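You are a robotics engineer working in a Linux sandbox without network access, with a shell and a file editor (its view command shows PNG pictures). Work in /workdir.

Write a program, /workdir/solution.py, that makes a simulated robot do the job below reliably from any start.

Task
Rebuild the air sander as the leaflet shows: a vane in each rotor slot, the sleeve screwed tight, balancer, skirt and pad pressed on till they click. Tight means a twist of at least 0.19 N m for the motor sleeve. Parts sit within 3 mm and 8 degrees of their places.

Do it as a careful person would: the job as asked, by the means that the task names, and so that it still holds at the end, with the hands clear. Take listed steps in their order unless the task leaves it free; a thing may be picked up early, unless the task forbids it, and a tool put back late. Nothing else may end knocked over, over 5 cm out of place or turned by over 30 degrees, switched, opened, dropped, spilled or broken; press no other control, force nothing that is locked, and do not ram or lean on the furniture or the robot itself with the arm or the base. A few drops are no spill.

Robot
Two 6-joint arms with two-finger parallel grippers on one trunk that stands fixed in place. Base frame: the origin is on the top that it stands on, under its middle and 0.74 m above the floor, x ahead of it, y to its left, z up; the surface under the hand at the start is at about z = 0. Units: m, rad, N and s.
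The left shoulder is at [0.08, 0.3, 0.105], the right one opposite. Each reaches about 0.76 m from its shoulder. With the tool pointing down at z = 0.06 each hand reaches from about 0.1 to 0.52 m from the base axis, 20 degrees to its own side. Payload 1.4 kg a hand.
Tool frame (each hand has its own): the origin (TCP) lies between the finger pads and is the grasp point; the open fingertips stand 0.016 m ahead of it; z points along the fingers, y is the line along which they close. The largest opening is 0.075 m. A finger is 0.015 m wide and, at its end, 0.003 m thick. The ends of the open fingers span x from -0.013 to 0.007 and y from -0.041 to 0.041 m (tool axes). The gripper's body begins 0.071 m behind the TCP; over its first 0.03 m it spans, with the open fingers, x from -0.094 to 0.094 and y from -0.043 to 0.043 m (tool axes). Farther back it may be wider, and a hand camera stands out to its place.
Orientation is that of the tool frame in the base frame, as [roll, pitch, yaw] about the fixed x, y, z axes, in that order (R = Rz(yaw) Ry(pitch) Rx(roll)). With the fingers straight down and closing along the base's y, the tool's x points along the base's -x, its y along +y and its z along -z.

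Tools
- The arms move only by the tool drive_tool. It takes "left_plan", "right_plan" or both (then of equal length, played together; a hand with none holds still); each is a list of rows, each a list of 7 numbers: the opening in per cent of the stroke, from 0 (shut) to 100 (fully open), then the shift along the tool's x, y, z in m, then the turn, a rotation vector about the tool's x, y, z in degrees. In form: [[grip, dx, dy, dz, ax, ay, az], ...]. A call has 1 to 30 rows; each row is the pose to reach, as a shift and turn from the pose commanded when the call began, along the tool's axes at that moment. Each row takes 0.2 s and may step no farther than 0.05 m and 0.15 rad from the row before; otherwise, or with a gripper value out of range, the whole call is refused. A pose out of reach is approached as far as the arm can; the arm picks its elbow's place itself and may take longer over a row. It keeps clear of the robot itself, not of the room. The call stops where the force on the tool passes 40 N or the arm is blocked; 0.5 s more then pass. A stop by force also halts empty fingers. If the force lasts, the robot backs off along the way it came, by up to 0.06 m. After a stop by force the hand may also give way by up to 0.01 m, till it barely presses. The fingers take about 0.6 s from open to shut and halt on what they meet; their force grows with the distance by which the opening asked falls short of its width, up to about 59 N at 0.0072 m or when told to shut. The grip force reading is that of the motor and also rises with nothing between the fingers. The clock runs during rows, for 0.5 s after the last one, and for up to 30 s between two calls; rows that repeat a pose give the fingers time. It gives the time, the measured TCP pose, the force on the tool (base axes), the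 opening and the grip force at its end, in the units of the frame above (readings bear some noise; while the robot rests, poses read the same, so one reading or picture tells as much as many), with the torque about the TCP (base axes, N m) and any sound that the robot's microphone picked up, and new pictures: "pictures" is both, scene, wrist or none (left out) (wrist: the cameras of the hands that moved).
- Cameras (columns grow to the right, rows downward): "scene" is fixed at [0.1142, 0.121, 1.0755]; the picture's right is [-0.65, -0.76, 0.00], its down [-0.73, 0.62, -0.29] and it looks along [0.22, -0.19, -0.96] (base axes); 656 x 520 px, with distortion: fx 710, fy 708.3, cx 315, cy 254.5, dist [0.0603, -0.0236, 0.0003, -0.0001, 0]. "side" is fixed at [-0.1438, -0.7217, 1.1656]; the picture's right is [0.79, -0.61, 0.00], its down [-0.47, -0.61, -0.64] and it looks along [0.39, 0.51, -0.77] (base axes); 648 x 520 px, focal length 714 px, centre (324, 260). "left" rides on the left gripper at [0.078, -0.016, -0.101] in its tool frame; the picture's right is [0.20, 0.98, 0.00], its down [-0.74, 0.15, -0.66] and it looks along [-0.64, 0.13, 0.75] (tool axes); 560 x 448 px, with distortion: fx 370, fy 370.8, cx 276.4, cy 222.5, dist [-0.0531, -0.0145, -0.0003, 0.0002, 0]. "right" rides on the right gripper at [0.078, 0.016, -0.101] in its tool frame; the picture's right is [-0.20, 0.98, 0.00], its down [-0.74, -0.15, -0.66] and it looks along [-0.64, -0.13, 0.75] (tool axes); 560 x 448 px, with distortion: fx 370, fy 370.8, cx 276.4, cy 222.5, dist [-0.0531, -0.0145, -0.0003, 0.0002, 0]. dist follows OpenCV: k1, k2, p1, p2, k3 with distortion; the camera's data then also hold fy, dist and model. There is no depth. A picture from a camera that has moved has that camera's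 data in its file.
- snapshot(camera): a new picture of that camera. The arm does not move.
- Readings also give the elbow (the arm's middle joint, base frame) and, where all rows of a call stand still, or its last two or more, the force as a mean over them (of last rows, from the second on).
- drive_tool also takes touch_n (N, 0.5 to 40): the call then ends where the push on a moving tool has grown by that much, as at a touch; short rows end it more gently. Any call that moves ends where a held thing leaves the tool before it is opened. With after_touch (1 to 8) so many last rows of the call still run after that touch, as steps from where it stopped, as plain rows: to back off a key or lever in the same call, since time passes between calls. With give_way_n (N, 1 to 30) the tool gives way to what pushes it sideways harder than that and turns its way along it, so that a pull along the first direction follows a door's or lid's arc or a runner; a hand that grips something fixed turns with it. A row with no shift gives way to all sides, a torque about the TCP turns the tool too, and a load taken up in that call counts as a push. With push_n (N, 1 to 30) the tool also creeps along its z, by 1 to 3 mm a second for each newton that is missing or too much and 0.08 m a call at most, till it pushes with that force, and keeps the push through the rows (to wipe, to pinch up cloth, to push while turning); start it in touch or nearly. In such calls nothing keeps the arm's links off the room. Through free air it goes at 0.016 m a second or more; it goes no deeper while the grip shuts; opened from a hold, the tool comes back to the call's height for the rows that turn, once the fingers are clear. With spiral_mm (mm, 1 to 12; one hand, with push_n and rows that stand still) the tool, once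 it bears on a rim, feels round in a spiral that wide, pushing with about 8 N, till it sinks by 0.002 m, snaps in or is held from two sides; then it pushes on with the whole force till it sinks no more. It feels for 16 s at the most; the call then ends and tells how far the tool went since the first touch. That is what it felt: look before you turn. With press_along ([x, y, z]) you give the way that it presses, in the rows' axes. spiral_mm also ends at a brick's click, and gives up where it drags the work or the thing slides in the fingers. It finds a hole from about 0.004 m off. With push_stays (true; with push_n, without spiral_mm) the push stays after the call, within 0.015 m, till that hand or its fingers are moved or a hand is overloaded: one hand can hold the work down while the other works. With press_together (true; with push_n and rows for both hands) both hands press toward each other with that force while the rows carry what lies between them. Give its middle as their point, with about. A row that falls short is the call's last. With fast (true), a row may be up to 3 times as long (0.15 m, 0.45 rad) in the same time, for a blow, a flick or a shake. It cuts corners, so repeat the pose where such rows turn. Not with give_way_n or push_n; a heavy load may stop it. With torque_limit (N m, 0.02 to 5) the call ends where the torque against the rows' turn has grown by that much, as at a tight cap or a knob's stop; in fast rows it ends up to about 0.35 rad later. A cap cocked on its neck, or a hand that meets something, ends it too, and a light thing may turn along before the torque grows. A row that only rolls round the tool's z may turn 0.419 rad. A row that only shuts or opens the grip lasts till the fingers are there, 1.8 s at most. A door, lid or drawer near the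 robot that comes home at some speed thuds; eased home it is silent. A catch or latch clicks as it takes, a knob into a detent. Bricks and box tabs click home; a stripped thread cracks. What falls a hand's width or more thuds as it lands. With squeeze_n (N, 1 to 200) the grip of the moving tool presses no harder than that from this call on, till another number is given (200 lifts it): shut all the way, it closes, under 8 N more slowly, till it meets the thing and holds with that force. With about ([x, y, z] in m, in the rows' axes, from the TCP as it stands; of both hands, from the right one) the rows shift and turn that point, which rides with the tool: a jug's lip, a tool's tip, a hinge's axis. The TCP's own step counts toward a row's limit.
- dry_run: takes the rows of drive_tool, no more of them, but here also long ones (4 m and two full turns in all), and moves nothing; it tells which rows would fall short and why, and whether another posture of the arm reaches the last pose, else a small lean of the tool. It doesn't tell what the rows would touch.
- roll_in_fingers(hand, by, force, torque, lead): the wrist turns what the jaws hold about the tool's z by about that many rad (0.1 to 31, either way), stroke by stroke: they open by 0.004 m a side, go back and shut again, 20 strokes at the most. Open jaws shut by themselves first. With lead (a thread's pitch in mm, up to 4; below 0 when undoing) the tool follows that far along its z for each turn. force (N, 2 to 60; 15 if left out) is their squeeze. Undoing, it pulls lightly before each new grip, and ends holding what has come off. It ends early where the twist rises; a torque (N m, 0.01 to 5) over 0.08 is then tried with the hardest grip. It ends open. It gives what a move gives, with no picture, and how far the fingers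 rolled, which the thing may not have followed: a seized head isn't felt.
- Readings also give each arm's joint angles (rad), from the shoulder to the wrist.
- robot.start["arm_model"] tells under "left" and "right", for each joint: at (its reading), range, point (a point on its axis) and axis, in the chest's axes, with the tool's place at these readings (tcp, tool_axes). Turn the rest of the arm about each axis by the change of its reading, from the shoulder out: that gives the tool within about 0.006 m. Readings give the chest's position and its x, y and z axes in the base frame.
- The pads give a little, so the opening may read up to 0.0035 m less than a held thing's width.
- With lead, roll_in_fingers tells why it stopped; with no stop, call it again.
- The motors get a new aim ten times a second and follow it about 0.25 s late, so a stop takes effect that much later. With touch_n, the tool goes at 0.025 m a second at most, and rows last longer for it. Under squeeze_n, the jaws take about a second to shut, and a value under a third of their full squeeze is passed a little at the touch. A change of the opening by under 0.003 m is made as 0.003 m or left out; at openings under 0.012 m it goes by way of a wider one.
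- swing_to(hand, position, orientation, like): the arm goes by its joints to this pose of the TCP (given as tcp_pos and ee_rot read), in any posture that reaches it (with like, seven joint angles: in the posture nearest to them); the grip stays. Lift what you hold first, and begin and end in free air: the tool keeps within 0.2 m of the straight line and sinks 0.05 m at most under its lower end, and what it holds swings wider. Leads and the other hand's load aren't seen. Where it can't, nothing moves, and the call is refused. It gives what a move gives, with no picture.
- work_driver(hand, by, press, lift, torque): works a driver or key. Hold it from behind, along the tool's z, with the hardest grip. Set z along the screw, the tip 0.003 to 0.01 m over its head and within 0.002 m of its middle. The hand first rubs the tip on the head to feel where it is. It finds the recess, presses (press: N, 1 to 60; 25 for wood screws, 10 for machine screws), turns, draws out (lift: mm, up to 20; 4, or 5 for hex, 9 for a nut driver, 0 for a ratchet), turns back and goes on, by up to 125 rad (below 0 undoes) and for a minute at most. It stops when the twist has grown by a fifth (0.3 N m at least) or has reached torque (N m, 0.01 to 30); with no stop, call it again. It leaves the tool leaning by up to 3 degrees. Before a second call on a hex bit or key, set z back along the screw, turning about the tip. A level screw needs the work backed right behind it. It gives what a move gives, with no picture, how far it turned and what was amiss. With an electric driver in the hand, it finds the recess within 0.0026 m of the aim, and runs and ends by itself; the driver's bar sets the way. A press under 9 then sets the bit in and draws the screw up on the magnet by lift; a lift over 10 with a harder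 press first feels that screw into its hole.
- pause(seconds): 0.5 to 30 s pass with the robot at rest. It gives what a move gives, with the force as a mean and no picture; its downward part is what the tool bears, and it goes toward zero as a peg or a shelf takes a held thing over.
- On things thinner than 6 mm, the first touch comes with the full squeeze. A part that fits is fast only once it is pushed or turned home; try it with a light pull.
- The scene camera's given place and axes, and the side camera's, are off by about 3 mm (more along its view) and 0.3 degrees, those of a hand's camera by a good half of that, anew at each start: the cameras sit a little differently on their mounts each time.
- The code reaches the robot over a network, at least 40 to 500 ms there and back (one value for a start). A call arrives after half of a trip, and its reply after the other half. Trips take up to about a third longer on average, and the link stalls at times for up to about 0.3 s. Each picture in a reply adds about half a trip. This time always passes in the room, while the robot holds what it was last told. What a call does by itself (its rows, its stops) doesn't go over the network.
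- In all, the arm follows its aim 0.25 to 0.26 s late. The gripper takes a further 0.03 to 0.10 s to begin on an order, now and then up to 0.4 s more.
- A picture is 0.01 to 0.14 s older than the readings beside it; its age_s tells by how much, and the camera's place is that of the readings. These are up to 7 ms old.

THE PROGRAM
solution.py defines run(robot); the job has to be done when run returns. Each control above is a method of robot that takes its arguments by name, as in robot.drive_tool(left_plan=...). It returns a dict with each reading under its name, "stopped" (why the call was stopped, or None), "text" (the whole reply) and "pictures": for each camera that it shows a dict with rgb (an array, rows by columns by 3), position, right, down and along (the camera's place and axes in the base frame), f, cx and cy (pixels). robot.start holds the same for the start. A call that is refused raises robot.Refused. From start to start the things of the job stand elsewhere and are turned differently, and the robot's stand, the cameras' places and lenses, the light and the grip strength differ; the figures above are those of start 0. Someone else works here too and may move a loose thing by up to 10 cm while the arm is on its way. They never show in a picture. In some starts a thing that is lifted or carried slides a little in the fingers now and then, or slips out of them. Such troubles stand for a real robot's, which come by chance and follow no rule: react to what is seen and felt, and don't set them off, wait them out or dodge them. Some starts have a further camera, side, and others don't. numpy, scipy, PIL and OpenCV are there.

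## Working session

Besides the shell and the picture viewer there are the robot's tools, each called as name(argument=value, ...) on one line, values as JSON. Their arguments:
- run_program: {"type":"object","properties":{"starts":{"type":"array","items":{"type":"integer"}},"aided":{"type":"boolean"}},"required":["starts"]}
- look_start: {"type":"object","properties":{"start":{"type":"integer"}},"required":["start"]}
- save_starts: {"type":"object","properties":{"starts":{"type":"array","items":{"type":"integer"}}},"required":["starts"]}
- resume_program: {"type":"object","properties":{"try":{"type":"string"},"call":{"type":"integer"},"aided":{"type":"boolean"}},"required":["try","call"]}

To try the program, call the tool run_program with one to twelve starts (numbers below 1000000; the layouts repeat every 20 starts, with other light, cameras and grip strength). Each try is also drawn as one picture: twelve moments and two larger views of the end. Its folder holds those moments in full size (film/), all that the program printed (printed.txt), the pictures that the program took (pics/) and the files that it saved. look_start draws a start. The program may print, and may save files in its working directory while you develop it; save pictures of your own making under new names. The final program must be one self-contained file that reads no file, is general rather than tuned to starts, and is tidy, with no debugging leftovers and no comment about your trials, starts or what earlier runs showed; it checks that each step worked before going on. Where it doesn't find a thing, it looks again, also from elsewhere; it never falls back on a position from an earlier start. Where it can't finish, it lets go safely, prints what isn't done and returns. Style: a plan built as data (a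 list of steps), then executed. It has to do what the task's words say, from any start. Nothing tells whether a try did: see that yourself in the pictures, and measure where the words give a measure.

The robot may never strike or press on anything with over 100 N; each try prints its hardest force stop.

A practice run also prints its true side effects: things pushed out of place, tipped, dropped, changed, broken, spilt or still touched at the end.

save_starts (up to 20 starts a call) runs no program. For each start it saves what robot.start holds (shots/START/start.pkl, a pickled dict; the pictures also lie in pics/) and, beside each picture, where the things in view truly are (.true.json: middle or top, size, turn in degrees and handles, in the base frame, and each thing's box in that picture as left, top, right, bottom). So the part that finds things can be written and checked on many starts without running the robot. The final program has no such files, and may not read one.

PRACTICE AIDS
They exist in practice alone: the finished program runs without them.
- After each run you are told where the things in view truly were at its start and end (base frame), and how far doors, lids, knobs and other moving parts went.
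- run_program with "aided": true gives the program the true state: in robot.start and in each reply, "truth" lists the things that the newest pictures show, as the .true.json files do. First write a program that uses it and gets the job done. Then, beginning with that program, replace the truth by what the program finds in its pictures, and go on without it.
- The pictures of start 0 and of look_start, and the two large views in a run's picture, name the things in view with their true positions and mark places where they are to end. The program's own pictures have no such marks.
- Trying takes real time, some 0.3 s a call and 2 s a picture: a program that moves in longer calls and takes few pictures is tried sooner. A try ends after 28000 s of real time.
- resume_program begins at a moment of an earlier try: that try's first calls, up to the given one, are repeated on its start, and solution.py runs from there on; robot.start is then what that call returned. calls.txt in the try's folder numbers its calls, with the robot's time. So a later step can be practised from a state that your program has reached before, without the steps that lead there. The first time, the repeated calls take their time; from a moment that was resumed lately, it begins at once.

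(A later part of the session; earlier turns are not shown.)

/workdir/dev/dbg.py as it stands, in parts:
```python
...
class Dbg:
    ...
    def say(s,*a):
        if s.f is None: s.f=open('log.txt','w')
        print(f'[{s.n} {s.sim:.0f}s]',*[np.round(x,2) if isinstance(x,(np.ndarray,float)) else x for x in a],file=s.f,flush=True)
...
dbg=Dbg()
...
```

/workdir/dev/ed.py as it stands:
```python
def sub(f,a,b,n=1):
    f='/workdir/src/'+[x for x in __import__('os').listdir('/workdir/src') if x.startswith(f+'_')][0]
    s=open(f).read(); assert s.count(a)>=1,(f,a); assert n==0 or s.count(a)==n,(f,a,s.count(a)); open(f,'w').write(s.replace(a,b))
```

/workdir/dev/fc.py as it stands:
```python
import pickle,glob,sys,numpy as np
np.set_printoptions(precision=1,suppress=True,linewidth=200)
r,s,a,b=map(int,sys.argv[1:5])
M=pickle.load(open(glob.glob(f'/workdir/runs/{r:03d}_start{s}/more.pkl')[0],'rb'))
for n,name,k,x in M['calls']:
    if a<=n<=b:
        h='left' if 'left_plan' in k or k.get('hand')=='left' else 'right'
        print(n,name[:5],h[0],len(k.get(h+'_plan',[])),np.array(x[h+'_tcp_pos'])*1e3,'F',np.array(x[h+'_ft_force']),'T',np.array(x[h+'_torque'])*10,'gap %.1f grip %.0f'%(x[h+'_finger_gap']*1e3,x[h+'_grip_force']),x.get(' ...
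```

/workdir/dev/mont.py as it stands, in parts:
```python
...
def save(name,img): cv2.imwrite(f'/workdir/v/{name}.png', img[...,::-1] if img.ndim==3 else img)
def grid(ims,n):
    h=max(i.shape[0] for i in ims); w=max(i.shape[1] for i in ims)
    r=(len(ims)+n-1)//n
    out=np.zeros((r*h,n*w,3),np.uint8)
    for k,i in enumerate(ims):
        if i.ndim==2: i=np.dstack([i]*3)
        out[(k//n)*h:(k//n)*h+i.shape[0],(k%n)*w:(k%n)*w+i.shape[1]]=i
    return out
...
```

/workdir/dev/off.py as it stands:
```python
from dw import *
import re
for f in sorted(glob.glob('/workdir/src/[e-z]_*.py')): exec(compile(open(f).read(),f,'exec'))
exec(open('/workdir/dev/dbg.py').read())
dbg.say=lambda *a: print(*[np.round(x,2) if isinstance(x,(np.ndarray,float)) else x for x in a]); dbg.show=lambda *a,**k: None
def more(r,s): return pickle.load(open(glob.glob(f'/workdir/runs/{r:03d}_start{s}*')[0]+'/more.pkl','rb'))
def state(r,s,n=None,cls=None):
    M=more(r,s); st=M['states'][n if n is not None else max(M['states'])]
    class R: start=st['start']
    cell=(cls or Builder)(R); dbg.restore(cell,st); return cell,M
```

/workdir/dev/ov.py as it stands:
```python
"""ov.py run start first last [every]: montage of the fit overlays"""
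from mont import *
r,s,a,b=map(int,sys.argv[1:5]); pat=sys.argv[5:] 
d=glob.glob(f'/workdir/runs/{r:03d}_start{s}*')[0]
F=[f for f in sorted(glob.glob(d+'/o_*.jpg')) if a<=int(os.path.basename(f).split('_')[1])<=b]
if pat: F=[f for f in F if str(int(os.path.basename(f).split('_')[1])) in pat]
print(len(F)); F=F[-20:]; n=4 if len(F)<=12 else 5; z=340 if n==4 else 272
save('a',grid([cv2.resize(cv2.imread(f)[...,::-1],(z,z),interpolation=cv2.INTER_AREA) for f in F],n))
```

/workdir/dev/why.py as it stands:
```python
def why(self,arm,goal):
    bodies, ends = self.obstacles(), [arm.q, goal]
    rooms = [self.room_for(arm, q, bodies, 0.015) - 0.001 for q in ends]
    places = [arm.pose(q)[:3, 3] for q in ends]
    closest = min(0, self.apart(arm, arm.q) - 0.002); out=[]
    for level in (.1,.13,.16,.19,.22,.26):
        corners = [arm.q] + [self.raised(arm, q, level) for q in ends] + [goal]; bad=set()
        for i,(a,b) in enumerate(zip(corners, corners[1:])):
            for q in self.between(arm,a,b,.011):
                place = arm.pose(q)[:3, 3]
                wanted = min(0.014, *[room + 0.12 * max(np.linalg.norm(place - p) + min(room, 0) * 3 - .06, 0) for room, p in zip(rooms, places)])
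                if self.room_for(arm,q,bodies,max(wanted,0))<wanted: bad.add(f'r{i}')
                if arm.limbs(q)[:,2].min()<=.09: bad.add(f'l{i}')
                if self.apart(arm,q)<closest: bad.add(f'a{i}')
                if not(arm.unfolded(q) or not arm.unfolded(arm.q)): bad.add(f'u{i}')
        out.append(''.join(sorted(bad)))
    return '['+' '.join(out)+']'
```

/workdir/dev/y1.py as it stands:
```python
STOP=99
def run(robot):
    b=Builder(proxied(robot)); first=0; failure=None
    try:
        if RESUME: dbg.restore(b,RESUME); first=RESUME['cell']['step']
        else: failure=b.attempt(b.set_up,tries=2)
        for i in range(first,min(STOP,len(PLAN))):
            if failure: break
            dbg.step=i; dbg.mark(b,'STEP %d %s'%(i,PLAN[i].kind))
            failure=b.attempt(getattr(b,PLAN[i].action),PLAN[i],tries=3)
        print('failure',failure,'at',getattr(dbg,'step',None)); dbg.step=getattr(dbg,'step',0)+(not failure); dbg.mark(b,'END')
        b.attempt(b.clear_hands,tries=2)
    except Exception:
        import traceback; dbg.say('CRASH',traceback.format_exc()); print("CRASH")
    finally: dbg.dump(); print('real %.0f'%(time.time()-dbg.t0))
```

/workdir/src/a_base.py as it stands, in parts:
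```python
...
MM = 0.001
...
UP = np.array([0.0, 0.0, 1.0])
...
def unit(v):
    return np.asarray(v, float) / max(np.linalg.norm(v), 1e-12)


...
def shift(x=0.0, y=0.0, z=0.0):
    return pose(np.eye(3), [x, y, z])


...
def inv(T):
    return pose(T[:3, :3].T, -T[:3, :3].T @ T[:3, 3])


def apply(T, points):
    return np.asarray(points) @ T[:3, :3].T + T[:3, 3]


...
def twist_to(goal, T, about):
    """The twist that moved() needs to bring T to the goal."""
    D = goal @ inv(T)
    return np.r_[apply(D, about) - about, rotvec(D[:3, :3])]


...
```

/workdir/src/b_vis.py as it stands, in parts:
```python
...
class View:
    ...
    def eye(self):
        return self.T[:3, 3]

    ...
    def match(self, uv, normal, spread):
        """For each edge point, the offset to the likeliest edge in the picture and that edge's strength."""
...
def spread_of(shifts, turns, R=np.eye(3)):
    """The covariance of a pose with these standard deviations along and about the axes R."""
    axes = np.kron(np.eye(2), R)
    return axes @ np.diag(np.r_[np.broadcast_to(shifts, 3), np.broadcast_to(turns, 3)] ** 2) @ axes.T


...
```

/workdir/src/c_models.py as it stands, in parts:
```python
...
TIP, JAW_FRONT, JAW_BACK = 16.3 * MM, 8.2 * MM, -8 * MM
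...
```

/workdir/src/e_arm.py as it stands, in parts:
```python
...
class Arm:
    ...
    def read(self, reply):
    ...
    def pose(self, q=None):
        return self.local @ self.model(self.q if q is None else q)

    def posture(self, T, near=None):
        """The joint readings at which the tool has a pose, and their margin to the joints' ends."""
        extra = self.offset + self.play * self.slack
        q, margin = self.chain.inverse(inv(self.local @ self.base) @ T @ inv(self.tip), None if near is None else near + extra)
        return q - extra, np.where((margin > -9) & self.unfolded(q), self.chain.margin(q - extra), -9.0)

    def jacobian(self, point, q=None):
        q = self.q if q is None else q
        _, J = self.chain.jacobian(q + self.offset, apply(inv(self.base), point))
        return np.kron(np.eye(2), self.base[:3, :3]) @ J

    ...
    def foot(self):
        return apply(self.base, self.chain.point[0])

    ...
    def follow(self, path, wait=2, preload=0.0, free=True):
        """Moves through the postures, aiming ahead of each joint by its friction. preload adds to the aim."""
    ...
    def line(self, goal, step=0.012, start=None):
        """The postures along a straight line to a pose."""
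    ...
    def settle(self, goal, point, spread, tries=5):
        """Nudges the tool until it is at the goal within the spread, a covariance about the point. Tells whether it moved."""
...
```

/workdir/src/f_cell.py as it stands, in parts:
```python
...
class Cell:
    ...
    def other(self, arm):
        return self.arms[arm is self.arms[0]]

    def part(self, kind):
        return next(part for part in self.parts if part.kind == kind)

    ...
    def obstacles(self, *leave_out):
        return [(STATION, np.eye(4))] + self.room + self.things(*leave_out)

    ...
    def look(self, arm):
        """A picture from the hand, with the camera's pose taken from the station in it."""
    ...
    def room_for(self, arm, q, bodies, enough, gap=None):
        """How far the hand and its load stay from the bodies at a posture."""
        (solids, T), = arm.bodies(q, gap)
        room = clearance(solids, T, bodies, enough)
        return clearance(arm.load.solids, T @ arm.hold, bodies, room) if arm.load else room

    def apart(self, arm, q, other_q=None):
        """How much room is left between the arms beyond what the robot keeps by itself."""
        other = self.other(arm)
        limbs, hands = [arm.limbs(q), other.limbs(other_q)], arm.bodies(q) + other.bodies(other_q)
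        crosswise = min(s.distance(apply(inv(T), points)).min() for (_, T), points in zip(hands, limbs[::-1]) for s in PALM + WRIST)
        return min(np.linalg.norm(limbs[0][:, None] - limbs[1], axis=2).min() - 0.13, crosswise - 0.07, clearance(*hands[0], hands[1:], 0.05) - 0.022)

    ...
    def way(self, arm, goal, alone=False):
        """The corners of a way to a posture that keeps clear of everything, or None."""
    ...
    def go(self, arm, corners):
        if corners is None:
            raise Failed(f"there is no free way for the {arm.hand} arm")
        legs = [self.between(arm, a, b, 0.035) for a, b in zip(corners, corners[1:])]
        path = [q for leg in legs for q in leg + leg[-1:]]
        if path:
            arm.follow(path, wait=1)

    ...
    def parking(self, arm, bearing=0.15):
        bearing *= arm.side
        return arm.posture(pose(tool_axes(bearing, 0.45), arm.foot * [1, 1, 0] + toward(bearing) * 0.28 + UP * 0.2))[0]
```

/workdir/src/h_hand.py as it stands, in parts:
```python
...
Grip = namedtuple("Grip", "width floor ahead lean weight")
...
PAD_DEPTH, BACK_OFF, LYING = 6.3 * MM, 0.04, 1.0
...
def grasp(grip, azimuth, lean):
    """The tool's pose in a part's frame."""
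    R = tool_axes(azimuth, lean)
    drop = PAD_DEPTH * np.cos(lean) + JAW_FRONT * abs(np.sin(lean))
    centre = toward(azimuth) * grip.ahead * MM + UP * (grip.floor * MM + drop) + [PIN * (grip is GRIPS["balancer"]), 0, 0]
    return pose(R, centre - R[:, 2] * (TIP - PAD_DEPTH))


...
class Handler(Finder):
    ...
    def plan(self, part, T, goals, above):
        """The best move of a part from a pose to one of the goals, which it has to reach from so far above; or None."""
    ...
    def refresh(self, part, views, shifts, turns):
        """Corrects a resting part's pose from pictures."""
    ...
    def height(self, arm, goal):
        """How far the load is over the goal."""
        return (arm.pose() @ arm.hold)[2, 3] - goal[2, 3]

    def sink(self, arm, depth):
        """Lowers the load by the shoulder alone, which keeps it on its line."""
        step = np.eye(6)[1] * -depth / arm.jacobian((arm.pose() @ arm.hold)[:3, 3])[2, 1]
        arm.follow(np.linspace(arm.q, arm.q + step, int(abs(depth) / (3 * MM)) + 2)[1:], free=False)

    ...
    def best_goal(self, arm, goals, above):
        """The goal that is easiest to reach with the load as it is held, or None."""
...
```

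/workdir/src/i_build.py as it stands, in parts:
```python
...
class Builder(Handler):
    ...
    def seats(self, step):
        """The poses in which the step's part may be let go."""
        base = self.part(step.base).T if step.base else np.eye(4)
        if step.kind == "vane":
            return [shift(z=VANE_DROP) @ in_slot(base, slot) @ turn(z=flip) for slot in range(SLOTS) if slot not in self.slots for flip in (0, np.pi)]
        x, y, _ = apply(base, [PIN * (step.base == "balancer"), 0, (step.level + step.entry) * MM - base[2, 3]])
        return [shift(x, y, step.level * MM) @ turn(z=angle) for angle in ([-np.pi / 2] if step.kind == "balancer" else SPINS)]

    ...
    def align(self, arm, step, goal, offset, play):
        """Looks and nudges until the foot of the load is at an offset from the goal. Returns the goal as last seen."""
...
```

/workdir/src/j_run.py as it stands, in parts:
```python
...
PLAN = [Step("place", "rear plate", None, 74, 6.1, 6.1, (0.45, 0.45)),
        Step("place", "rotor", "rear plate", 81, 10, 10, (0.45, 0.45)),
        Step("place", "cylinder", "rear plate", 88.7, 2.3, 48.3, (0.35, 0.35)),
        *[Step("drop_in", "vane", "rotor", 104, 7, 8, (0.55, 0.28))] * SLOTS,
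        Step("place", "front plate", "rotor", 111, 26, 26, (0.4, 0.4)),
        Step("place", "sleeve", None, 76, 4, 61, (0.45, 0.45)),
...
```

View /workdir/v/a.png

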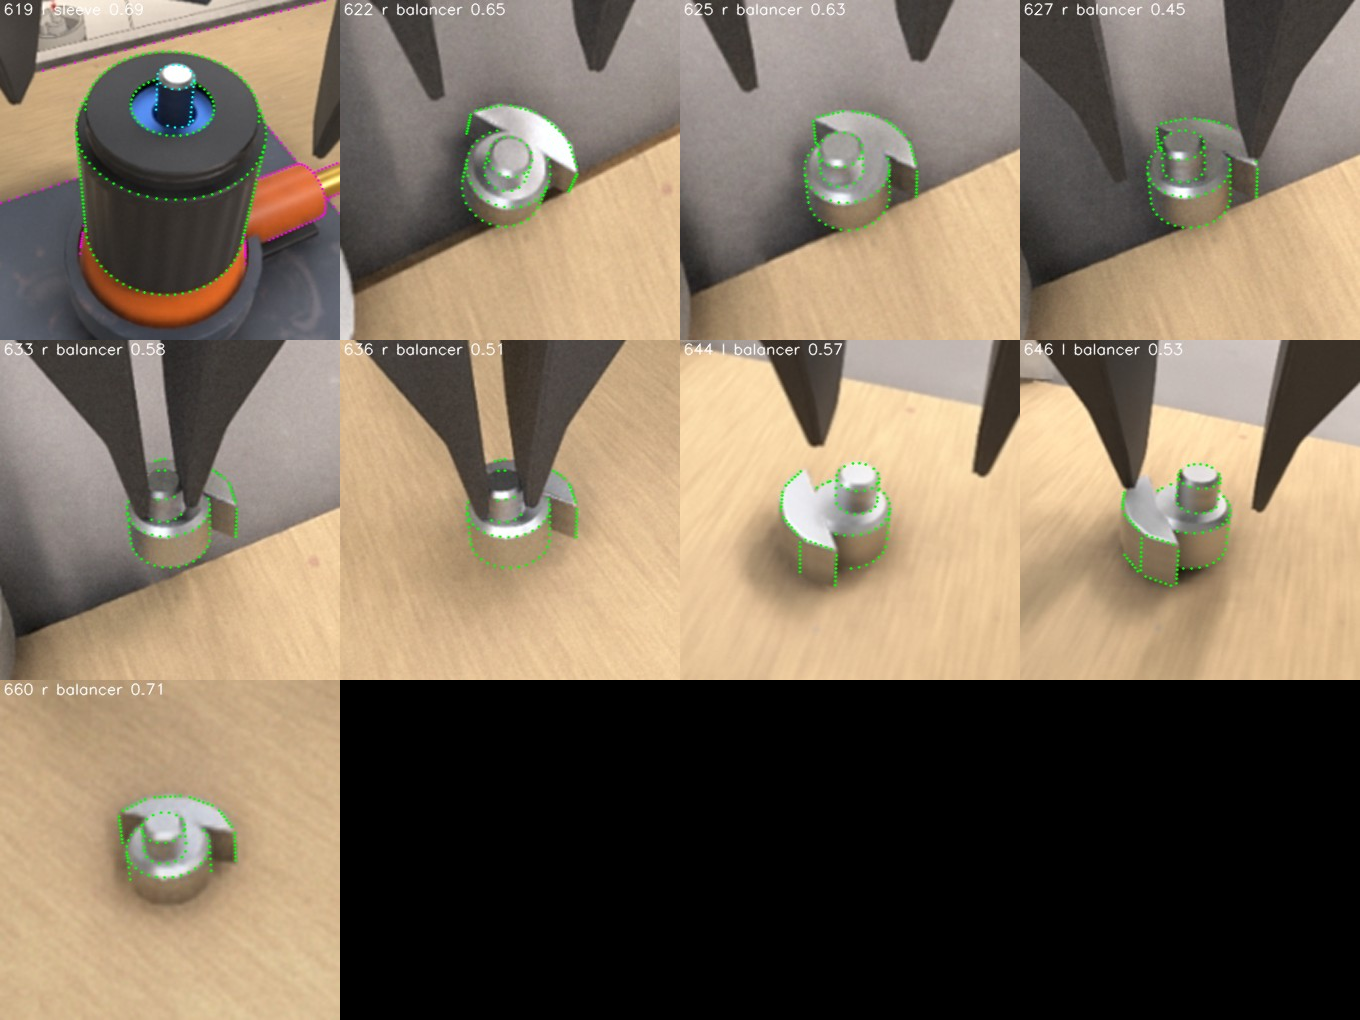

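```bash
cd /workdir/dev; ./lg 24 9 644 653 XXX; python3 fc.py 24 9 645 654; ./lg 24 9 256 260 XXX;  python3 fc.py 24 9 222 226
```

```text
[644 1249s] look left q=0.82 n=39 d= [ 0.71 -0.25 0.17 -1.93 -2.08 2.02]
[644 1249s] fit balancer q=0.57 n=98 at [ -79.94 -291.38 11.93] up [1.53 1.28] yaw -146.8 d [ 0.65 0.04 0.58 -5.58 7.92 22.47]
[644 1249s] sight balancer 0.54 0 25
[646 1253s] look left q=0.75 n=37 d= [ 0.34 -0.56 0.54 -3.5 -2.41 0.56]
[646 1253s] fit balancer q=0.53 n=104 at [ -79.82 -291.43 12.61] up [1.77 1.44] yaw -146.7 d [ 0.16 -0.03 0.68 -2.78 4.14 0.5 ]
[647 1255s] step l [ 0 0 -8 15 0 -5] [ 3 -1 -1 1 -4 -5]
[648 1257s] step l [ 0 0 -7 14 12 0] [ 1 -1 2 -1 6 2]
[649 1258s] step l [ 0 0 -7 13 11 0] [ 0 -3 5 0 11 0]
[650 1260s] step l [ 0 0 -5 10 0 0] [ 1 4 -29 30 4 2]
[651 1261s] step l [ 0 0 14 -14 0 2] [ 0 -2 40 -33 1 7]
[653 1264s] shut balancer 24.8 47.4
645 drive l 5 [ 276.4 -212.6   51.9] F [  4.5 -10.1   5.5] T [ 1.4  0.6 -0.7] gap 28.4 grip 0 
647 drive l 3 [ 274.7 -213.4   52.6] F [  5.4 -12.3   2.5] T [-0.4 -0.2  0.6] gap 28.4 grip 0 
648 drive l 3 [ 274.8 -213.2   52.6] F [ 4.5 -9.   1. ] T [-0.4  0.5 -0.4] gap 28.4 grip 0 
649 drive l 3 [ 276.1 -211.9   52.6] F [ 2.2 -3.7  0.7] T [-1.5  0.2 -0.5] gap 28.4 grip 0 
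650 drive l 3 [ 275.2 -209.8   57.3] F [-0.6  1.8 -1.7] T [-1.2 -0.3 -0.1] gap 28.4 grip 0 
651 drive l 3 [ 275.3 -210.7   48.1] F [ 4.2 -6.9  1.9] T [ 0.8 -0.1 -0.7] gap 28.4 grip 0 
652 drive l 2 [ 275.4 -210.8   48.4] F [ 3.9 -5.8  1.4] T [ 0.3  0.2 -0.4] gap 25.6 grip 6 
653 drive l 2 [ 275.3 -210.8   48.3] F [ 4.8 -7.4  2.2] T [0.3 0.5 0.1] gap 24.8 grip 47 
654 drive l 2 [ 275.2 -210.7   48.3] F [ 3.7 -9.   2. ] T [ 0.7  0.4 -0.1] gap 28.0 grip 0 
[258 482s] look left q=0.52 n=405 d= [-1.7 -0.28 0.47 0.2 1.87 -2.65]
[258 482s] fit vane q=0.65 n=39 at [105.32 181.24 11.51] up [-0.05 0.02] yaw -88.7 d [ 0.31 0.24 -0.49 -0.38 -0.95 22.2 ]
[258 482s] sight vane 0.58 0 1
[260 485s] look left q=0.57 n=366 d= [ 0.08 -0.03 -0.16 1.15 -3.69 -3.55]
[260 485s] fit vane q=0.20 n=30 at [106.47 181.3 11.93] up [0.22 0.08] yaw -88.6 d [ 1.2 0.07 0.42 -1.08 4.85 1.84]
[260 485s] FAILED the vane is not where it was
[260 485s] === mark 260 failed real 2489
222 drive l 3 [463.8 236.4  37.7] F [-2.5  1.7  0.3] T [-0.8 -0.3 -0.8] gap 20.8 grip 0 
223 drive l 2 [463.9 236.2  37.8] F [0.4 0.7 0.6] T [ 0.4  0.5 -0.1] gap 8.4 grip 0 
224 drive l 2 [463.9 236.2  37.8] F [-0.5  0.5 -0.1] T [0.3 0.6 0.1] gap 2.0 grip 32 
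225 drive l 4 [462.7 237.9  57.8] F [-1.8 -0.7 -4. ] T [ 0.3 -0.5  0.7] gap 2.0 grip 32 
```

```bash
cd /workdir/dev; export OMP_NUM_THREADS=1 OPENBLAS_NUM_THREADS=1
cat > p5.py <<'E'
from off import *
exec(open('why.py').read())
cell,M=state(24,9,666); a,o=cell.arms; p=cell.part('balancer'); st=PLAN[11]
m=cell.plan(p,p.T,cell.seats(st),.02); q=a.posture(p.T@m.grasp@shift(z=-BACK_OFF))[0]
print(a.q,o.q,q,cell.apart(a,q),cell.way(a,q) is None,cell.way(a,q,True) is None,why(cell,a,q), cell.parking(o))
cell,M=state(24,9,226); a,o=cell.arms; st=PLAN[3]
g=cell.best_goal(a,cell.seats(st),.018); q=a.posture(shift(z=.018)@g@inv(a.hold))[0]
print(a.q,o.q,q,cell.apart(a,q),cell.way(a,q) is None,cell.way(a,q,True) is None,why(cell,a,q),[cell.room_for(a,x,cell.obstacles(),.015) for x in (a.q,q)])
E
python3 p5.py; ./lg 24 0 125 172 "look \|step \|fit rear"; python3 ov.py 24 0 138 170 138 141 147 150 159 
```

```text
[-0.13 -0.18  1.7   1.14  1.61  0.04] [-0.16 -0.17  1.71  1.24  1.59 -0.08] [ 1.17  1.01  0.48  1.24  1.54 -0.07] -0.0056125418740668315 True False [a2 a1a2 a1a2 a2 a2 a2] [-0.15 -0.17  1.71  1.23  1.59 -0.08]
[ 0.03  0.51  1.45  1.13  1.02 -1.47] [ 0.89 -0.22  2.06  0.59  1.56 -0.08] [ 0.7  -0.05  1.81  0.82  1.79  0.4 ] 0.006298331944572667 True True [r1 r1 r1 a1a2r2 a1a2r2 a2r2] [np.float64(0.01317765285137466), np.float64(0.0009657557334871577)]
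[126 219s] fit cylinder q=0.60 n=188 at [-1.47 0.98 93.36] up [ 0.46 -0.34] yaw -46.9 d [ 0.04 0.03 -0.07 -2.5 2.94 0.04]
[126 219s] align [ 1.63 -0.19 1.15 -5.72 -8.14 32.98]
[129 222s] fit cylinder q=0.58 n=187 at [ 1.08 -2.21 94.74] up [-0.24 0.53] yaw -46.6 d [ 0.09 -0.14 0.04 -1.94 -3.31 0.01]
[129 222s] align [-2.36 0.11 -0.22 9.26 4.31 27.1 ]
[132 225s] fit cylinder q=0.60 n=188 at [-2.28 1.26 94.11] up [ 0.58 -0.21] yaw -46.6 d [-0.19 0.11 0.09 0.84 2.46 0.01]
[132 225s] align [ 2.46 0.18 0.41 -3.47 -10.22 27.43]
[135 227s] fit cylinder q=0.57 n=188 at [ 0.08 -0.86 95.04] up [-0.33 0.41] yaw -46.8 d [ 0.08 -0.1 0.09 -4.22 -6.59 -0. ]
[135 227s] align [-0.65 -0.12 -0.54 7.1 5.84 31.76]
[138 230s] fit cylinder q=0.55 n=186 at [-0.8 -0.19 94.93] up [-0.11 0.06] yaw -46.7 d [-0.32 0.18 -0.06 5.33 1.46 0.02]
[138 230s] align [ 0.43 0.11 -0.43 0.98 1.91 29.2 ]
[139 233s] sunk 4.12 [-0.89 25.46 -4.91 -5.58 2.3 -0.29]
[141 233s] fit cylinder q=0.60 n=188 at [-0.62 -0.17 92.8 ] up [ 0.21 -0.2 ] yaw -46.7 d [ 0.2 -0.07 -0.04 1. 1.43 0.01]
[141 233s] seen [ -0.2 0.26 4.1 3.42 3.72 -29.54]
[141 233s] BLOCKED cylinder
[144 236s] fit cylinder q=0.57 n=189 at [-0.56 0.64 93.83] up [ 0.06 -0.28] yaw -44.9 d [-0.02 0.03 -0.08 2.08 -2.31 -0.01]
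[144 236s] align [ 0.86 -0.67 0.68 -4.91 -1.04 -1.62]
[147 239s] fit cylinder q=0.57 n=190 at [-0.3 -0. 94.34] up [ 0.21 -0.02] yaw -44.5 d [ 0.06 -0.02 0.11 -0.7 2.86 0.01]
[147 239s] align [ 0.21 -0.42 0.16 -0.44 -3.62 -7.93]
[148 242s] sunk 3.65 [ 0.56 25.74 -6.71 -3.79 1.37 -1.01]
[150 242s] fit cylinder q=0.60 n=189 at [-0.21 0.03 92.19] up [ 0.41 -0.23] yaw -44.5 d [ 0.21 -0.08 -0.2 0.76 0.55 0. ]
[150 242s] seen [0.23 0.48 3.49 4.11 7.21 8.36]
[150 242s] BLOCKED cylinder
[153 245s] fit cylinder q=0.56 n=190 at [ 0.65 -0.94 94.5 ] up [-0.19 0.08] yaw -45.1 d [-0.28 0.09 0.04 0.36 -1.69 0.01]
[153 245s] align [-1.1 -0.02 0.01 1.33 3.29 0.98]
[156 247s] fit cylinder q=0.58 n=188 at [-0.37 0.01 94.34] up [ 0.28 -0.17] yaw -45.0 d [-0.02 0.08 0.08 1.46 4.2 0.01]
[156 247s] align [ 0.32 0.08 0.16 -2.95 -4.97 0.52]
[157 251s] sunk 2.38 [ 0.93 24.04 -7.55 -2.04 -1.08 0.63]
[159 251s] fit cylinder q=0.60 n=188 at [-0.4 0.03 91.02] up [ 0.78 -0.5 ] yaw -45.0 d [ 0.13 -0.14 -0.08 0.19 3.12 0.03]
[159 251s] seen [-0.03 0.48 2.32 8.8 13.59 -0.51]
[159 251s] BLOCKED cylinder
[162 254s] fit cylinder q=0.58 n=186 at [-0.13 -0.42 92.1 ] up [0.06 0.17] yaw -45.0 d [ 0.04 0.03 0.08 -3.67 -4.58 0. ]
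[162 254s] align [-0.18 -0.58 2.39 3.04 -1.07 0.28]
[165 256s] fit cylinder q=0.56 n=187 at [-0.34 -0.58 93.59] up [-0.26 0.75] yaw -44.7 d [-0.02 -0.02 0.1 -5.91 -5.42 0.02]
[165 256s] align [-0.24 -0.3 0.91 13.09 4.5 -5.02]
[166 260s] sunk -0.02 [ 0.72 19.48 -9. 0.28 2.61 2.23]
[168 260s] fit cylinder q=0.56 n=187 at [-0.21 -0.47 89.31] up [ 0.64 -0.18] yaw -44.8 d [ 0.17 -0.1 -0.33 9.94 9.17 -0.05]
[168 260s] seen [ 0.23 -0.14 0.61 3.1 11.12 4.29]
[172 264s] fit cylinder q=0.58 n=313 at [-0.5 -0.46 89.15] up [ 1.01 -0.26] yaw -44.8 d [ 0.13 -0.17 0.44 4.53 17.57 -0.06]
[172 264s] sits? cylinder [0.06 0.12 0.45] 1.04 False
[172 264s] === mark 172 STEP 3 vane real 2068
[172 264s] plan vane left direct lean 33 4.52 0.02 [ 0.3 0.51 1.53 0.85 1.06 -1.29] [ 0.85 0.17 1.66 0.67 1.61 -0.03]
14
```

```bash
cd /workdir/dev; cat > ovs.py <<'E'
"""ovs.py run start:call,call ... : montage of overlays from several starts"""
from mont import *
r=int(sys.argv[1]); F=[]
for a in sys.argv[2:]:
    s,c=a.split(':'); d=f'/workdir/runs/{r:03d}_start{s}'
    for n in c.split(','):
        k=None
        if '/' in n: n,k=n.split('/')
        G=sorted(glob.glob(d+f'/o_{int(n):04d}_*.jpg')); F+=[G[int(i)] for i in k] if k else G
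print(len(F)); F=F[:20]; n=4 if len(F)<=12 else 5; z=340 if n==4 else 272
save('a',grid([cv2.resize(cv2.imread(f)[...,::-1],(z,z),interpolation=cv2.INTER_AREA) for f in F],n))
E
for s in 0 2 6 9; do echo "-- $s"; grep -a -B14 "vane sits\|BLOCKED vane" ../runs/024_start$s/log.txt | grep -av "look\|step\|fit" >/dev/null; awk '/STEP .* vane/{v=1} /STEP 8/{v=0} v&&/align/{a=$0} v&&/sunk/{print a, "|", $3,$4}' ../runs/024_start$s/log.txt | sed 's/  */ /g'; done; python3 ovs.py 24 9:258,260 6:159/01,162/01,316/01,319/01 2:271/01
```

```text
-- 0
[195 300s] align [ 0.42 -0.11 0.03 1.89 -1.59 -6.78] | sunk -1.32
[226 343s] align [-0.39 -0.09 -0.19 8.8 14.65 9.39] | sunk -1.7
[277 430s] align [-0.16 0.32 0.35 -7.25 0.75 19.91] | sunk -2.04
[311 480s] align [ 0.69 -0.01 -0.12 2.74 -4.92 -20.79] | sunk -0.43
[371 575s] align [ -0.2 0.12 0.24 -10.14 6.41 32.01] | sunk -1.9
-- 2
[171 302s] align [-0.25 0.14 -0.22 -8.47 10.73 29.18] | sunk -0.62
[218 374s] align [ 0.98 -0.02 -0.71 -4.47 -3.15 -31.71] | sunk 1.08
[271 480s] align [ 0.19 0.1 -0.9 2.01 14.6 23.01] | sunk 7.07
[292 505s] align [-0.04 0.13 -0.13 12.98 2.32 -5.95] | sunk -1.2
[343 597s] align [ 0.24 -0.1 1.57 -40.31 2.32 52.45] | sunk -0.8
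[388 681s] align [-0.36 0.18 -0.67 -4.44 8.4 23.24] | sunk -0.77
-- 6
[159 313s] align [-0.35 -0.02 -0.61 -4.37 7.64 14.87] | sunk 6.89
[168 325s] align [ 0.74 0.06 0.36 -2.28 -1.4 4.34] | sunk -0.73
[210 411s] align [ 0.57 -0.03 1.08 -1.16 4.02 12.3 ] | sunk -1.36
[272 525s] align [ 0.28 -0.04 0.04 -1.89 7.52 32.66] | sunk -0.76
[316 605s] align [ -0.18 0.22 -0.09 6.74 -3.37 -22.62] | sunk 6.71
[343 643s] align [ 0.26 0.43 -0.03 10.51 -18.43 -47.51] | sunk 6.62
[370 683s] align [ -0.37 -0.17 -0.3 14.49 -18.65 -36.01] | sunk 6.27
[385 705s] align [ -0.53 0.1 0.02 8. -18.76 -51.99] | sunk -0.49
[431 799s] align [ 0.24 -0.08 0.83 9.01 -7.9 -15.28] | sunk -1.57
-- 9
[248 462s] align [ 0.14 0.06 -0.23 -24.17 11.39 47.99] | sunk -1.7
[291 530s] align [ -0.46 0.01 -0.21 -10.94 12.49 22.37] | sunk -3.22
[351 644s] align [ 0.02 -0.07 -0.19 -2.89 14.96 46.63] | sunk 7.35
[357 655s] align [ -0.35 -0.14 -0.14 0.84 -0.38 -10.78] | sunk -1.32
[393 729s] align [ 0.34 0.1 1.44 9.01 4.15 -15.13] | sunk -2.49
[447 819s] align [ 0.14 0.12 -0.15 -18.6 7.78 44.42] | sunk -0.51
12
```

View /workdir/v/a.png

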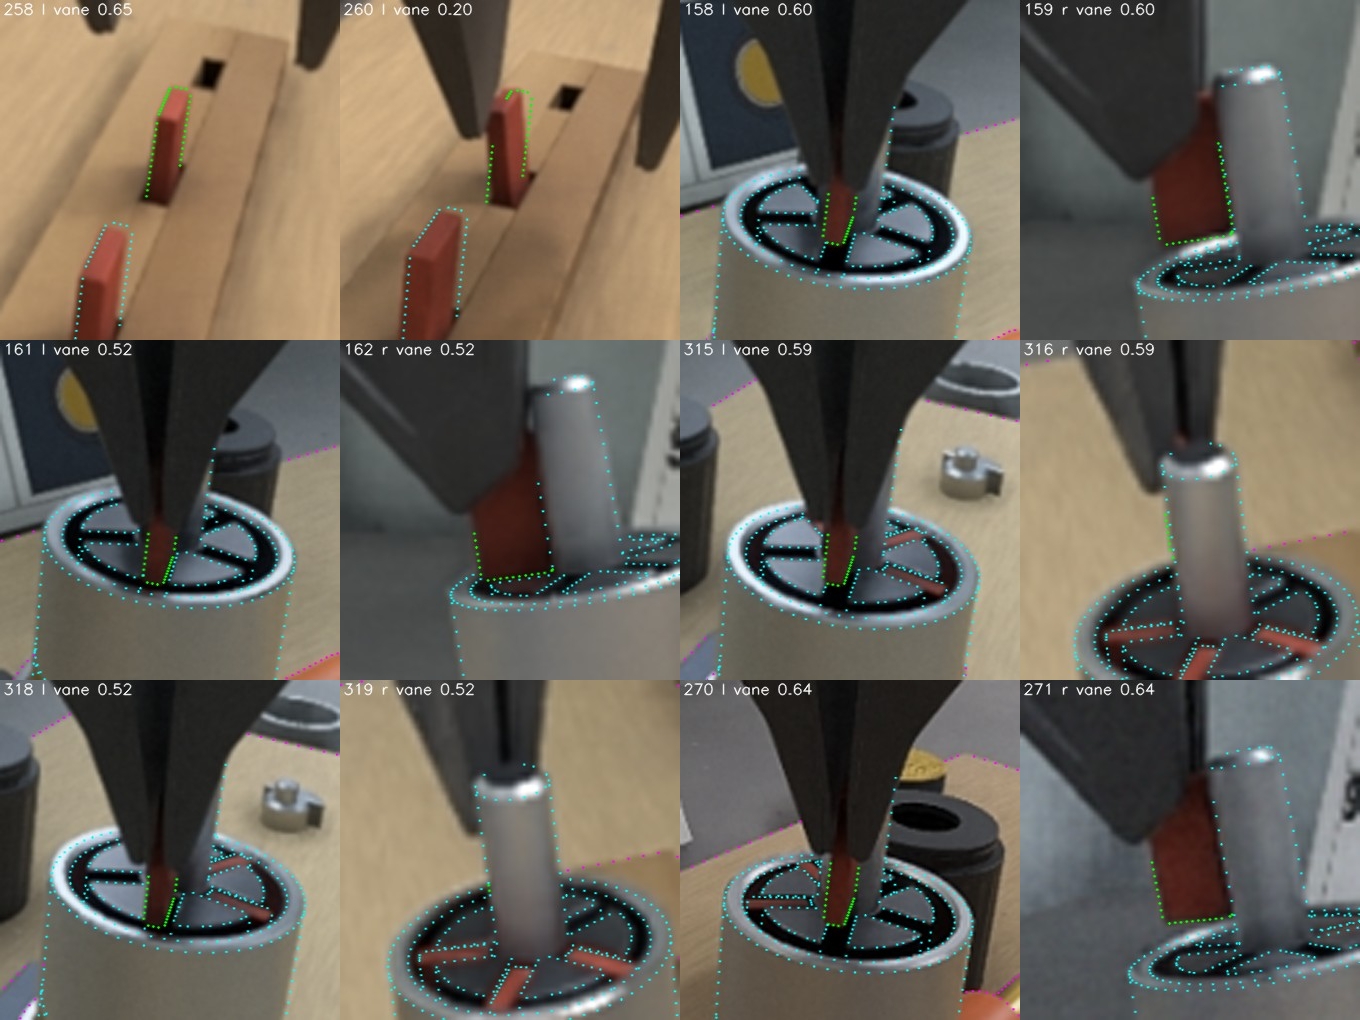

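```bash
cd /workdir/dev; cat > an.py <<'E'
"""an.py run: summary of each start of a run"""
import sys,glob,re,pickle,numpy as np
r=int(sys.argv[1])
for d in sorted(glob.glob(f'/workdir/runs/{r:03d}_start*'),key=lambda d:int(d.split('start')[1])):
    try: L=open(d+'/log.txt',errors='ignore').read().split('\n')
    except OSError: continue
    out=[]; held=None; prev=''; nb={}
    for l in L:
        m=re.match(r'\[(\d+) (\d+)s\]\s+(.*)',l)
        if not m: continue
        n,t,x=m.groups()
        if x.startswith('shut'): held=re.match(r'shut (.*?) [\d.]+ ',x).group(1)
        if x.startswith(('plan','=== mark')) and ('STEP' in x or x.startswith('plan')): held=None
        if x.startswith('sunk'): held=None
        if x.startswith('fit'):
            kind=re.match(r'fit (.*?) q=',x).group(1); D=np.array(x.split(' d [')[1].strip(']').split(),float)
            if kind==held and (np.linalg.norm(D[:3])>2.5 or np.linalg.norm(D[3:])>70): out.append(f'{n}:slide {kind} {np.linalg.norm(D[:3]):.1f}mm {np.linalg.norm(D[3:]):.0f}mr')
        if x.startswith('sight') and np.linalg.norm(D[:3])>12: out.append(f'{n}:moved {kind} {np.linalg.norm(D[:3]):.0f}')
        if x.startswith('BLOCKED'): nb[x[8:]]=nb.get(x[8:],0)+1
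        if x.startswith(('FAILED','CRASH')): out.append(f'{n}:{x[:70]}')
        if x.startswith('!') and 'heard: snap' not in x: out.append(f'{n}:{x[2:90]}')
        if 'stopover' in x: out.append(f'{n}:stopover {x.split()[1]}')
    print(d.split('start')[1],f'[{n} calls {t}s]','; '.join(out),nb or '')
E
python3 an.py 24; python3 an.py 22;  python3 an.py 21 | cut -c1-200
```

```text
0 [642 calls 1045s] 106:slide cylinder 2.6mm 17mr; 600:moved pad 65 {'cylinder': 3}
2 [679 calls 1223s]  {'vane': 1}
3 [35 calls 52s]  
4 [36 calls 89s]  
6 [757 calls 1461s] 600:stopover balancer {'vane': 4}
9 [668 calls 1307s] 55:FAILED the rear plate had to be taken anew; 87:stopover rotor; 128:slide rotor 2.2mm 191mr; 134:slide rotor 0.5mm 152mr; 226:FAILED there is no free way for the left arm; 260:FAILED the vane is not where it was; 513:slide sleeve 5.0mm 6mr; 619:stopover balancer; 622:stopover balancer; 654:FAILED the balancer is not between the jaws; 662:FAILED there is no free way for the left arm; 666:FAILED there is no free way for the left arm {'vane': 1}
10 [35 calls 51s]  
11 [35 calls 101s]  
16 [33 calls 51s]  
17 [33 calls 57s]  
18 [33 calls 50s]  
19 [35 calls 111s]  
1 [570 calls 878s] 366:moved front plate 68; 542:FAILED the left arm cannot reach there; 565:FAILED the left arm cannot reach there; 565:FAILED there is no free way for the left arm 
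1 [526 calls 545s] 79:slide rotor 3.4mm 13mr; 148:drive_tool stopped in row 2 (left hand): the force on the tool passed its limit at 40 N ; 149:swing_to None ['stops so far: 1, the hardest at 40 N']; 
```

```bash
cd /workdir/dev; ./lg 24 9 87 150 "look \|step \|fit rear" ; ./lg 24 9 505 520 "look \|step "; python3 ovs.py 24 9:90,92,99,100,101,102,103,104,105,106,107,108,109,110,111,112,113,114,115,116,117,118,119,120,121,122,123,124,125,126,128,134,511,513
```

```text
[87 172s] sits? rear plate [0.51 0.38 0.03] 0.8 False
[87 172s] === mark 87 STEP 1 rotor real 1806
[87 172s] sits? rotor [ 2.67 181.62 56.55] 89.32 False
[87 172s] plan rotor left stopover lean 90 11.96 0.02 [0.12 0.25 1.9 0.98 1.59 0.11] [ 0.05 0.06 2.12 0.94 1.59 -1.01]
[90 182s] fit rotor q=0.55 n=210 at [ -1.8 180.52 23.81] up [-57.25 2.23] yaw 164.2 d [ 0.31 -0.28 -0.74 2.98 -3.78 -7.78]
[90 182s] sight rotor 0.54 0 34
[92 186s] fit rotor q=0.43 n=205 at [ -1.45 180.49 23.98] up [-57.24 2.31] yaw 164.0 d [ 0.36 0.02 0.29 2.22 4.34 -1.46]
[99 198s] shut rotor 27.2 48.7
[101 200s] fit rotor q=0.50 n=201 at [ -0.68 180.65 44.71] up [-57.25 2.24] yaw 164.2 d [-1.43 0.53 0.31 0.42 1.61 3.22]
[101 200s] hold [-18.92 0.57 9.29] gap 27.2
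[103 205s] fit rotor q=0.51 n=201 at [-37.06 224.21 41.56] up [-27.21 50.42] yaw 105.0 d [-0.07 0.06 0.08 -2.53 -2.27 0.57]
[107 213s] plan rotor left direct lean 48 4.49 0.02 [-0.81 0.2 2.31 0.89 0.93 1.18] [ 0.65 -0.22 2.18 0.33 1.65 0.09]
[111 225s] fit rotor q=0.57 n=232 at [-37.83 223.41 23.93] up [-27.04 50.51] yaw 102.1 d [ 0.07 -1.02 -0.91 35.97 -54.92 -2.15]
[111 225s] sight rotor 0.56 1 34
[113 231s] fit rotor q=0.59 n=234 at [-37.62 224.73 23.57] up [-27.39 50.32] yaw 102.7 d [ 0.04 1.23 -0.21 3.73 4.39 7.03]
[119 240s] fit rotor q=0.58 n=233 at [-37.26 225.42 24.07] up [-27.33 50.35] yaw 102.4 d [ 0.39 0.71 0.55 2.82 -2.2 -1.31]
[126 251s] shut rotor 9.2 49.9
[128 254s] fit rotor q=0.43 n=203 at [-38.34 222.98 53.46] up [-26.06 50.06] yaw 100.9 d [ -0.12 -0.78 2.1 -168.83 -88.14 -7.27]
[128 254s] hold [37.13 0.39 33.71] gap 9.2
[132 275s] === mark 132 rotor above real 2016
[134 275s] fit rotor q=0.37 n=412 at [ 0.15 -3. 94.45] up [-0.94 0.24] yaw -46.2 d [ 0.02 0.14 -0. -20.02 -18.62 -6.04]
[134 275s] fit rotor q=0.49 n=426 at [ 3.34 -4.65 95.22] up [-7.18 3.25] yaw -48.0 d [ 0.17 -0.04 0.51 -70.48 -128.61 -38.21]
[134 275s] align [ -4.27 0.88 6.33 53.66 127.11 51.91]
[137 279s] fit rotor q=0.51 n=424 at [ 0.19 -0.36 96.41] up [-1.39 0.1 ] yaw -45.8 d [ -0.11 0.08 0.12 -6.42 -17.06 -21.44]
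[137 279s] align [ 0.31 -0.02 4.59 1.49 24.22 14.77]
[140 282s] fit rotor q=0.53 n=417 at [ 0.06 -1.14 89.98] up [ 0.15 -0.49] yaw -47.2 d [ 0.41 -0.09 -0.08 -0.83 -4.01 -28.5 ]
[140 282s] align [-0.34 0.42 4.52 -8.47 -2.82 37.75]
[143 287s] fit rotor q=0.58 n=425 at [ 0.86 -0.23 94.99] up [-0.58 -0.78] yaw -49.2 d [ -0.03 -0.13 0.03 0.13 3.27 -25.32]
[143 287s] align [ -0.13 -0.74 -0.48 -14.06 9.6 72.97]
[146 291s] fit rotor q=0.66 n=426 at [ 0.74 -1.17 94.96] up [-0.62 -0.03] yaw -50.5 d [ 0.1 0.05 -0.06 -6.76 -3.45 -28.43]
[146 291s] align [-0.6 -0.09 -0.46 -1.07 10.75 95.2 ]
[149 294s] fit rotor q=0.69 n=425 at [ 0.74 -1.41 94.96] up [-0.55 0.03] yaw -51.6 d [ 0.22 -0.17 -0.1 -0.41 0.87 -17.91]
[149 294s] align [ -0.77 0.07 -0.46 0.03 9.62 114.76]
[505 916s] fit sleeve q=0.60 n=202 at [ 125.44 -179.69 14.65] up [-0.22 0.25] yaw -0.0 d [-0.83 -2.79 2.35 -3.27 -1.04 -0. ]
[511 927s] shut sleeve 54.0 48.8
[513 928s] fit sleeve q=0.71 n=163 at [ 127.74 -180.43 39.25] up [-0.63 0.84] yaw -0.1 d [ 1.07 -0.52 4.89 -4.34 -3.48 0.12]
[513 928s] hold [13.64 0.4 36.93] gap 54.0
[515 938s] === mark 515 sleeve above real 3568
[517 938s] fit sleeve q=0.67 n=277 at [ 3.01 -1.17 148.33] up [-0.83 0.39] yaw 15.2 d [-0.09 0.12 0.05 -0.75 -1.57 -0.01]
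[517 938s] align [-2.62 1.93 -1.28 6.89 14.49 -3.56]
[520 942s] fit sleeve q=0.69 n=277 at [ 1.55 -0.7 147.67] up [-0.32 0.46] yaw 15.8 d [ 0.08 -0.06 -0.04 0.34 1.11 -0. ]
[520 942s] align [ -1.3 1.1 -0.65 8.05 5.57 -13.72]
15
```

View /workdir/v/a.png

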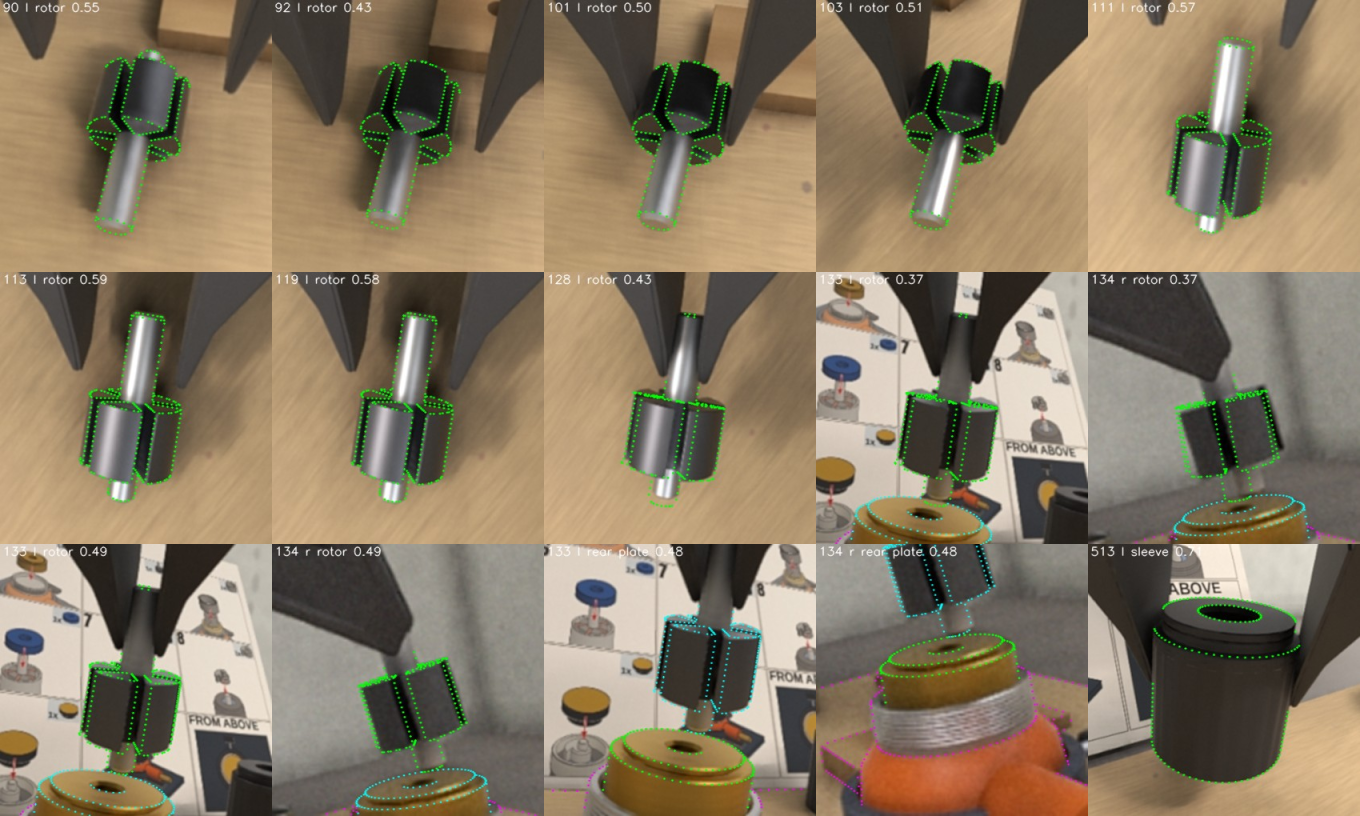

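```bash
cd /workdir/dev; python3 - <<'E'
from ed import sub
sub('h','''    def sink(self, arm, depth):
        """Lowers the load by the shoulder alone, which keeps it on its line."""
        step = np.eye(6)[1] * -depth / arm.jacobian((arm.pose() @ arm.hold)[:3, 3])[2, 1]
        arm.follow(np.linspace(arm.q, arm.q + step, int(abs(depth) / (3 * MM)) + 2)[1:], free=False)
''','''    def sink(self, arm, goal):
        """Lowers the load toward the goal with a few newtons at most. The shoulder alone moves, which keeps it on its line."""
        for depth in (min(self.height(arm, goal) + 2 * MM, 0.012), 0.01):
            step = np.eye(6)[1] * -depth / arm.jacobian((arm.pose() @ arm.hold)[:3, 3])[2, 1]
            arm.follow(np.linspace(arm.q, arm.q + step, int(abs(depth) / (3 * MM)) + 2)[1:], free=False)
            if not 1.3 * MM < self.height(arm, goal) < 0.012:
                return
''')
sub('h',"self.sink(arm, self.height(arm, goal) + 3 * MM)","self.sink(arm, shift(z=-MM) @ goal)")
sub('i',"self.sink(arm, min(self.height(arm, goal) + 2 * MM, 0.012))","self.sink(arm, goal)")
sub('i',"""            dbg.say("sunk more\"""","""            self.sink(arm, goal)
            dbg.say("sunk more\"""")
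sub('f',"""            other = self.other(arm)
            self.go(other, self.way(other, self.parking(other)))
            corners = self.way(arm, goal)
""","""            other = self.other(arm)
            for bearing in (0.15, 0.8):
                if corners is None:
                    self.go(other, self.way(other, self.parking(other, bearing)))
                    corners = self.way(arm, goal)
""")
sub('f',"itertools.product((0.005, 0.06), (0.0","itertools.product((0.005, 0.06, 0.15), (0.0")
sub('i',"""        postures = [arm.posture(shift(z=z) @ goal @ inv(arm.hold))[0] for z in (above, 0)]
""","""        aside = unit(goal[:3, 3] * [1, 1, 0]) * (6 * MM if step.kind == "vane" else 0)
        waiting = shift(*aside @ goal[:3, :3] + UP * above)
        postures = [arm.posture(goal @ offset @ inv(arm.hold))[0] for offset in (waiting, np.eye(4))]
""")
sub('i',"goal = self.align(arm, step, goal, shift(z=above), np.full","goal = self.align(arm, step, goal, waiting, np.full")
sub('h',"""        for _ in range(3):
            self.refresh(part, [self.look(arm)], (0.6 if slim else 1.5) * MM, 0.012)
            goal = part.T @ G
            point = apply(goal, [0, 0, TIP])
            off = np.linalg.norm(twist_to(goal, arm.pose(), point)[:3])
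            arm.settle(goal, point, spread_of(np.array([1.0, 1.0, 0.9]) * MM, 0.03))
            if off < 4 * MM:
                break
""","""        spread = spread_of(np.array([1.0, 1.0, 0.9]) * MM, 0.03)
        for attempt in range(4):
            self.refresh(part, [self.look(arm)], (1.1 if slim else 1.5) * MM, 0.012)
            if not arm.settle(part.T @ G, apply(part.T @ G, [0, 0, TIP]), spread * (1 + attempt)):
                break
""")
sub('h',"""    cost += 3 * np.linalg.norm(flat[first, :2, 3] - arm.foot[:2], axis=1)
""","""    reach = np.linalg.norm(flat[first, :2, 3] - arm.foot[:2], axis=1)
    cost += 3 * reach + 25 * np.maximum(reach - 0.5, 0)
""")
sub('h','Grip(39.6, 6.8,','Grip(39.6, 7.6,')
E
cd ..; dev/mk y1.py
```

```text
(no output)
```

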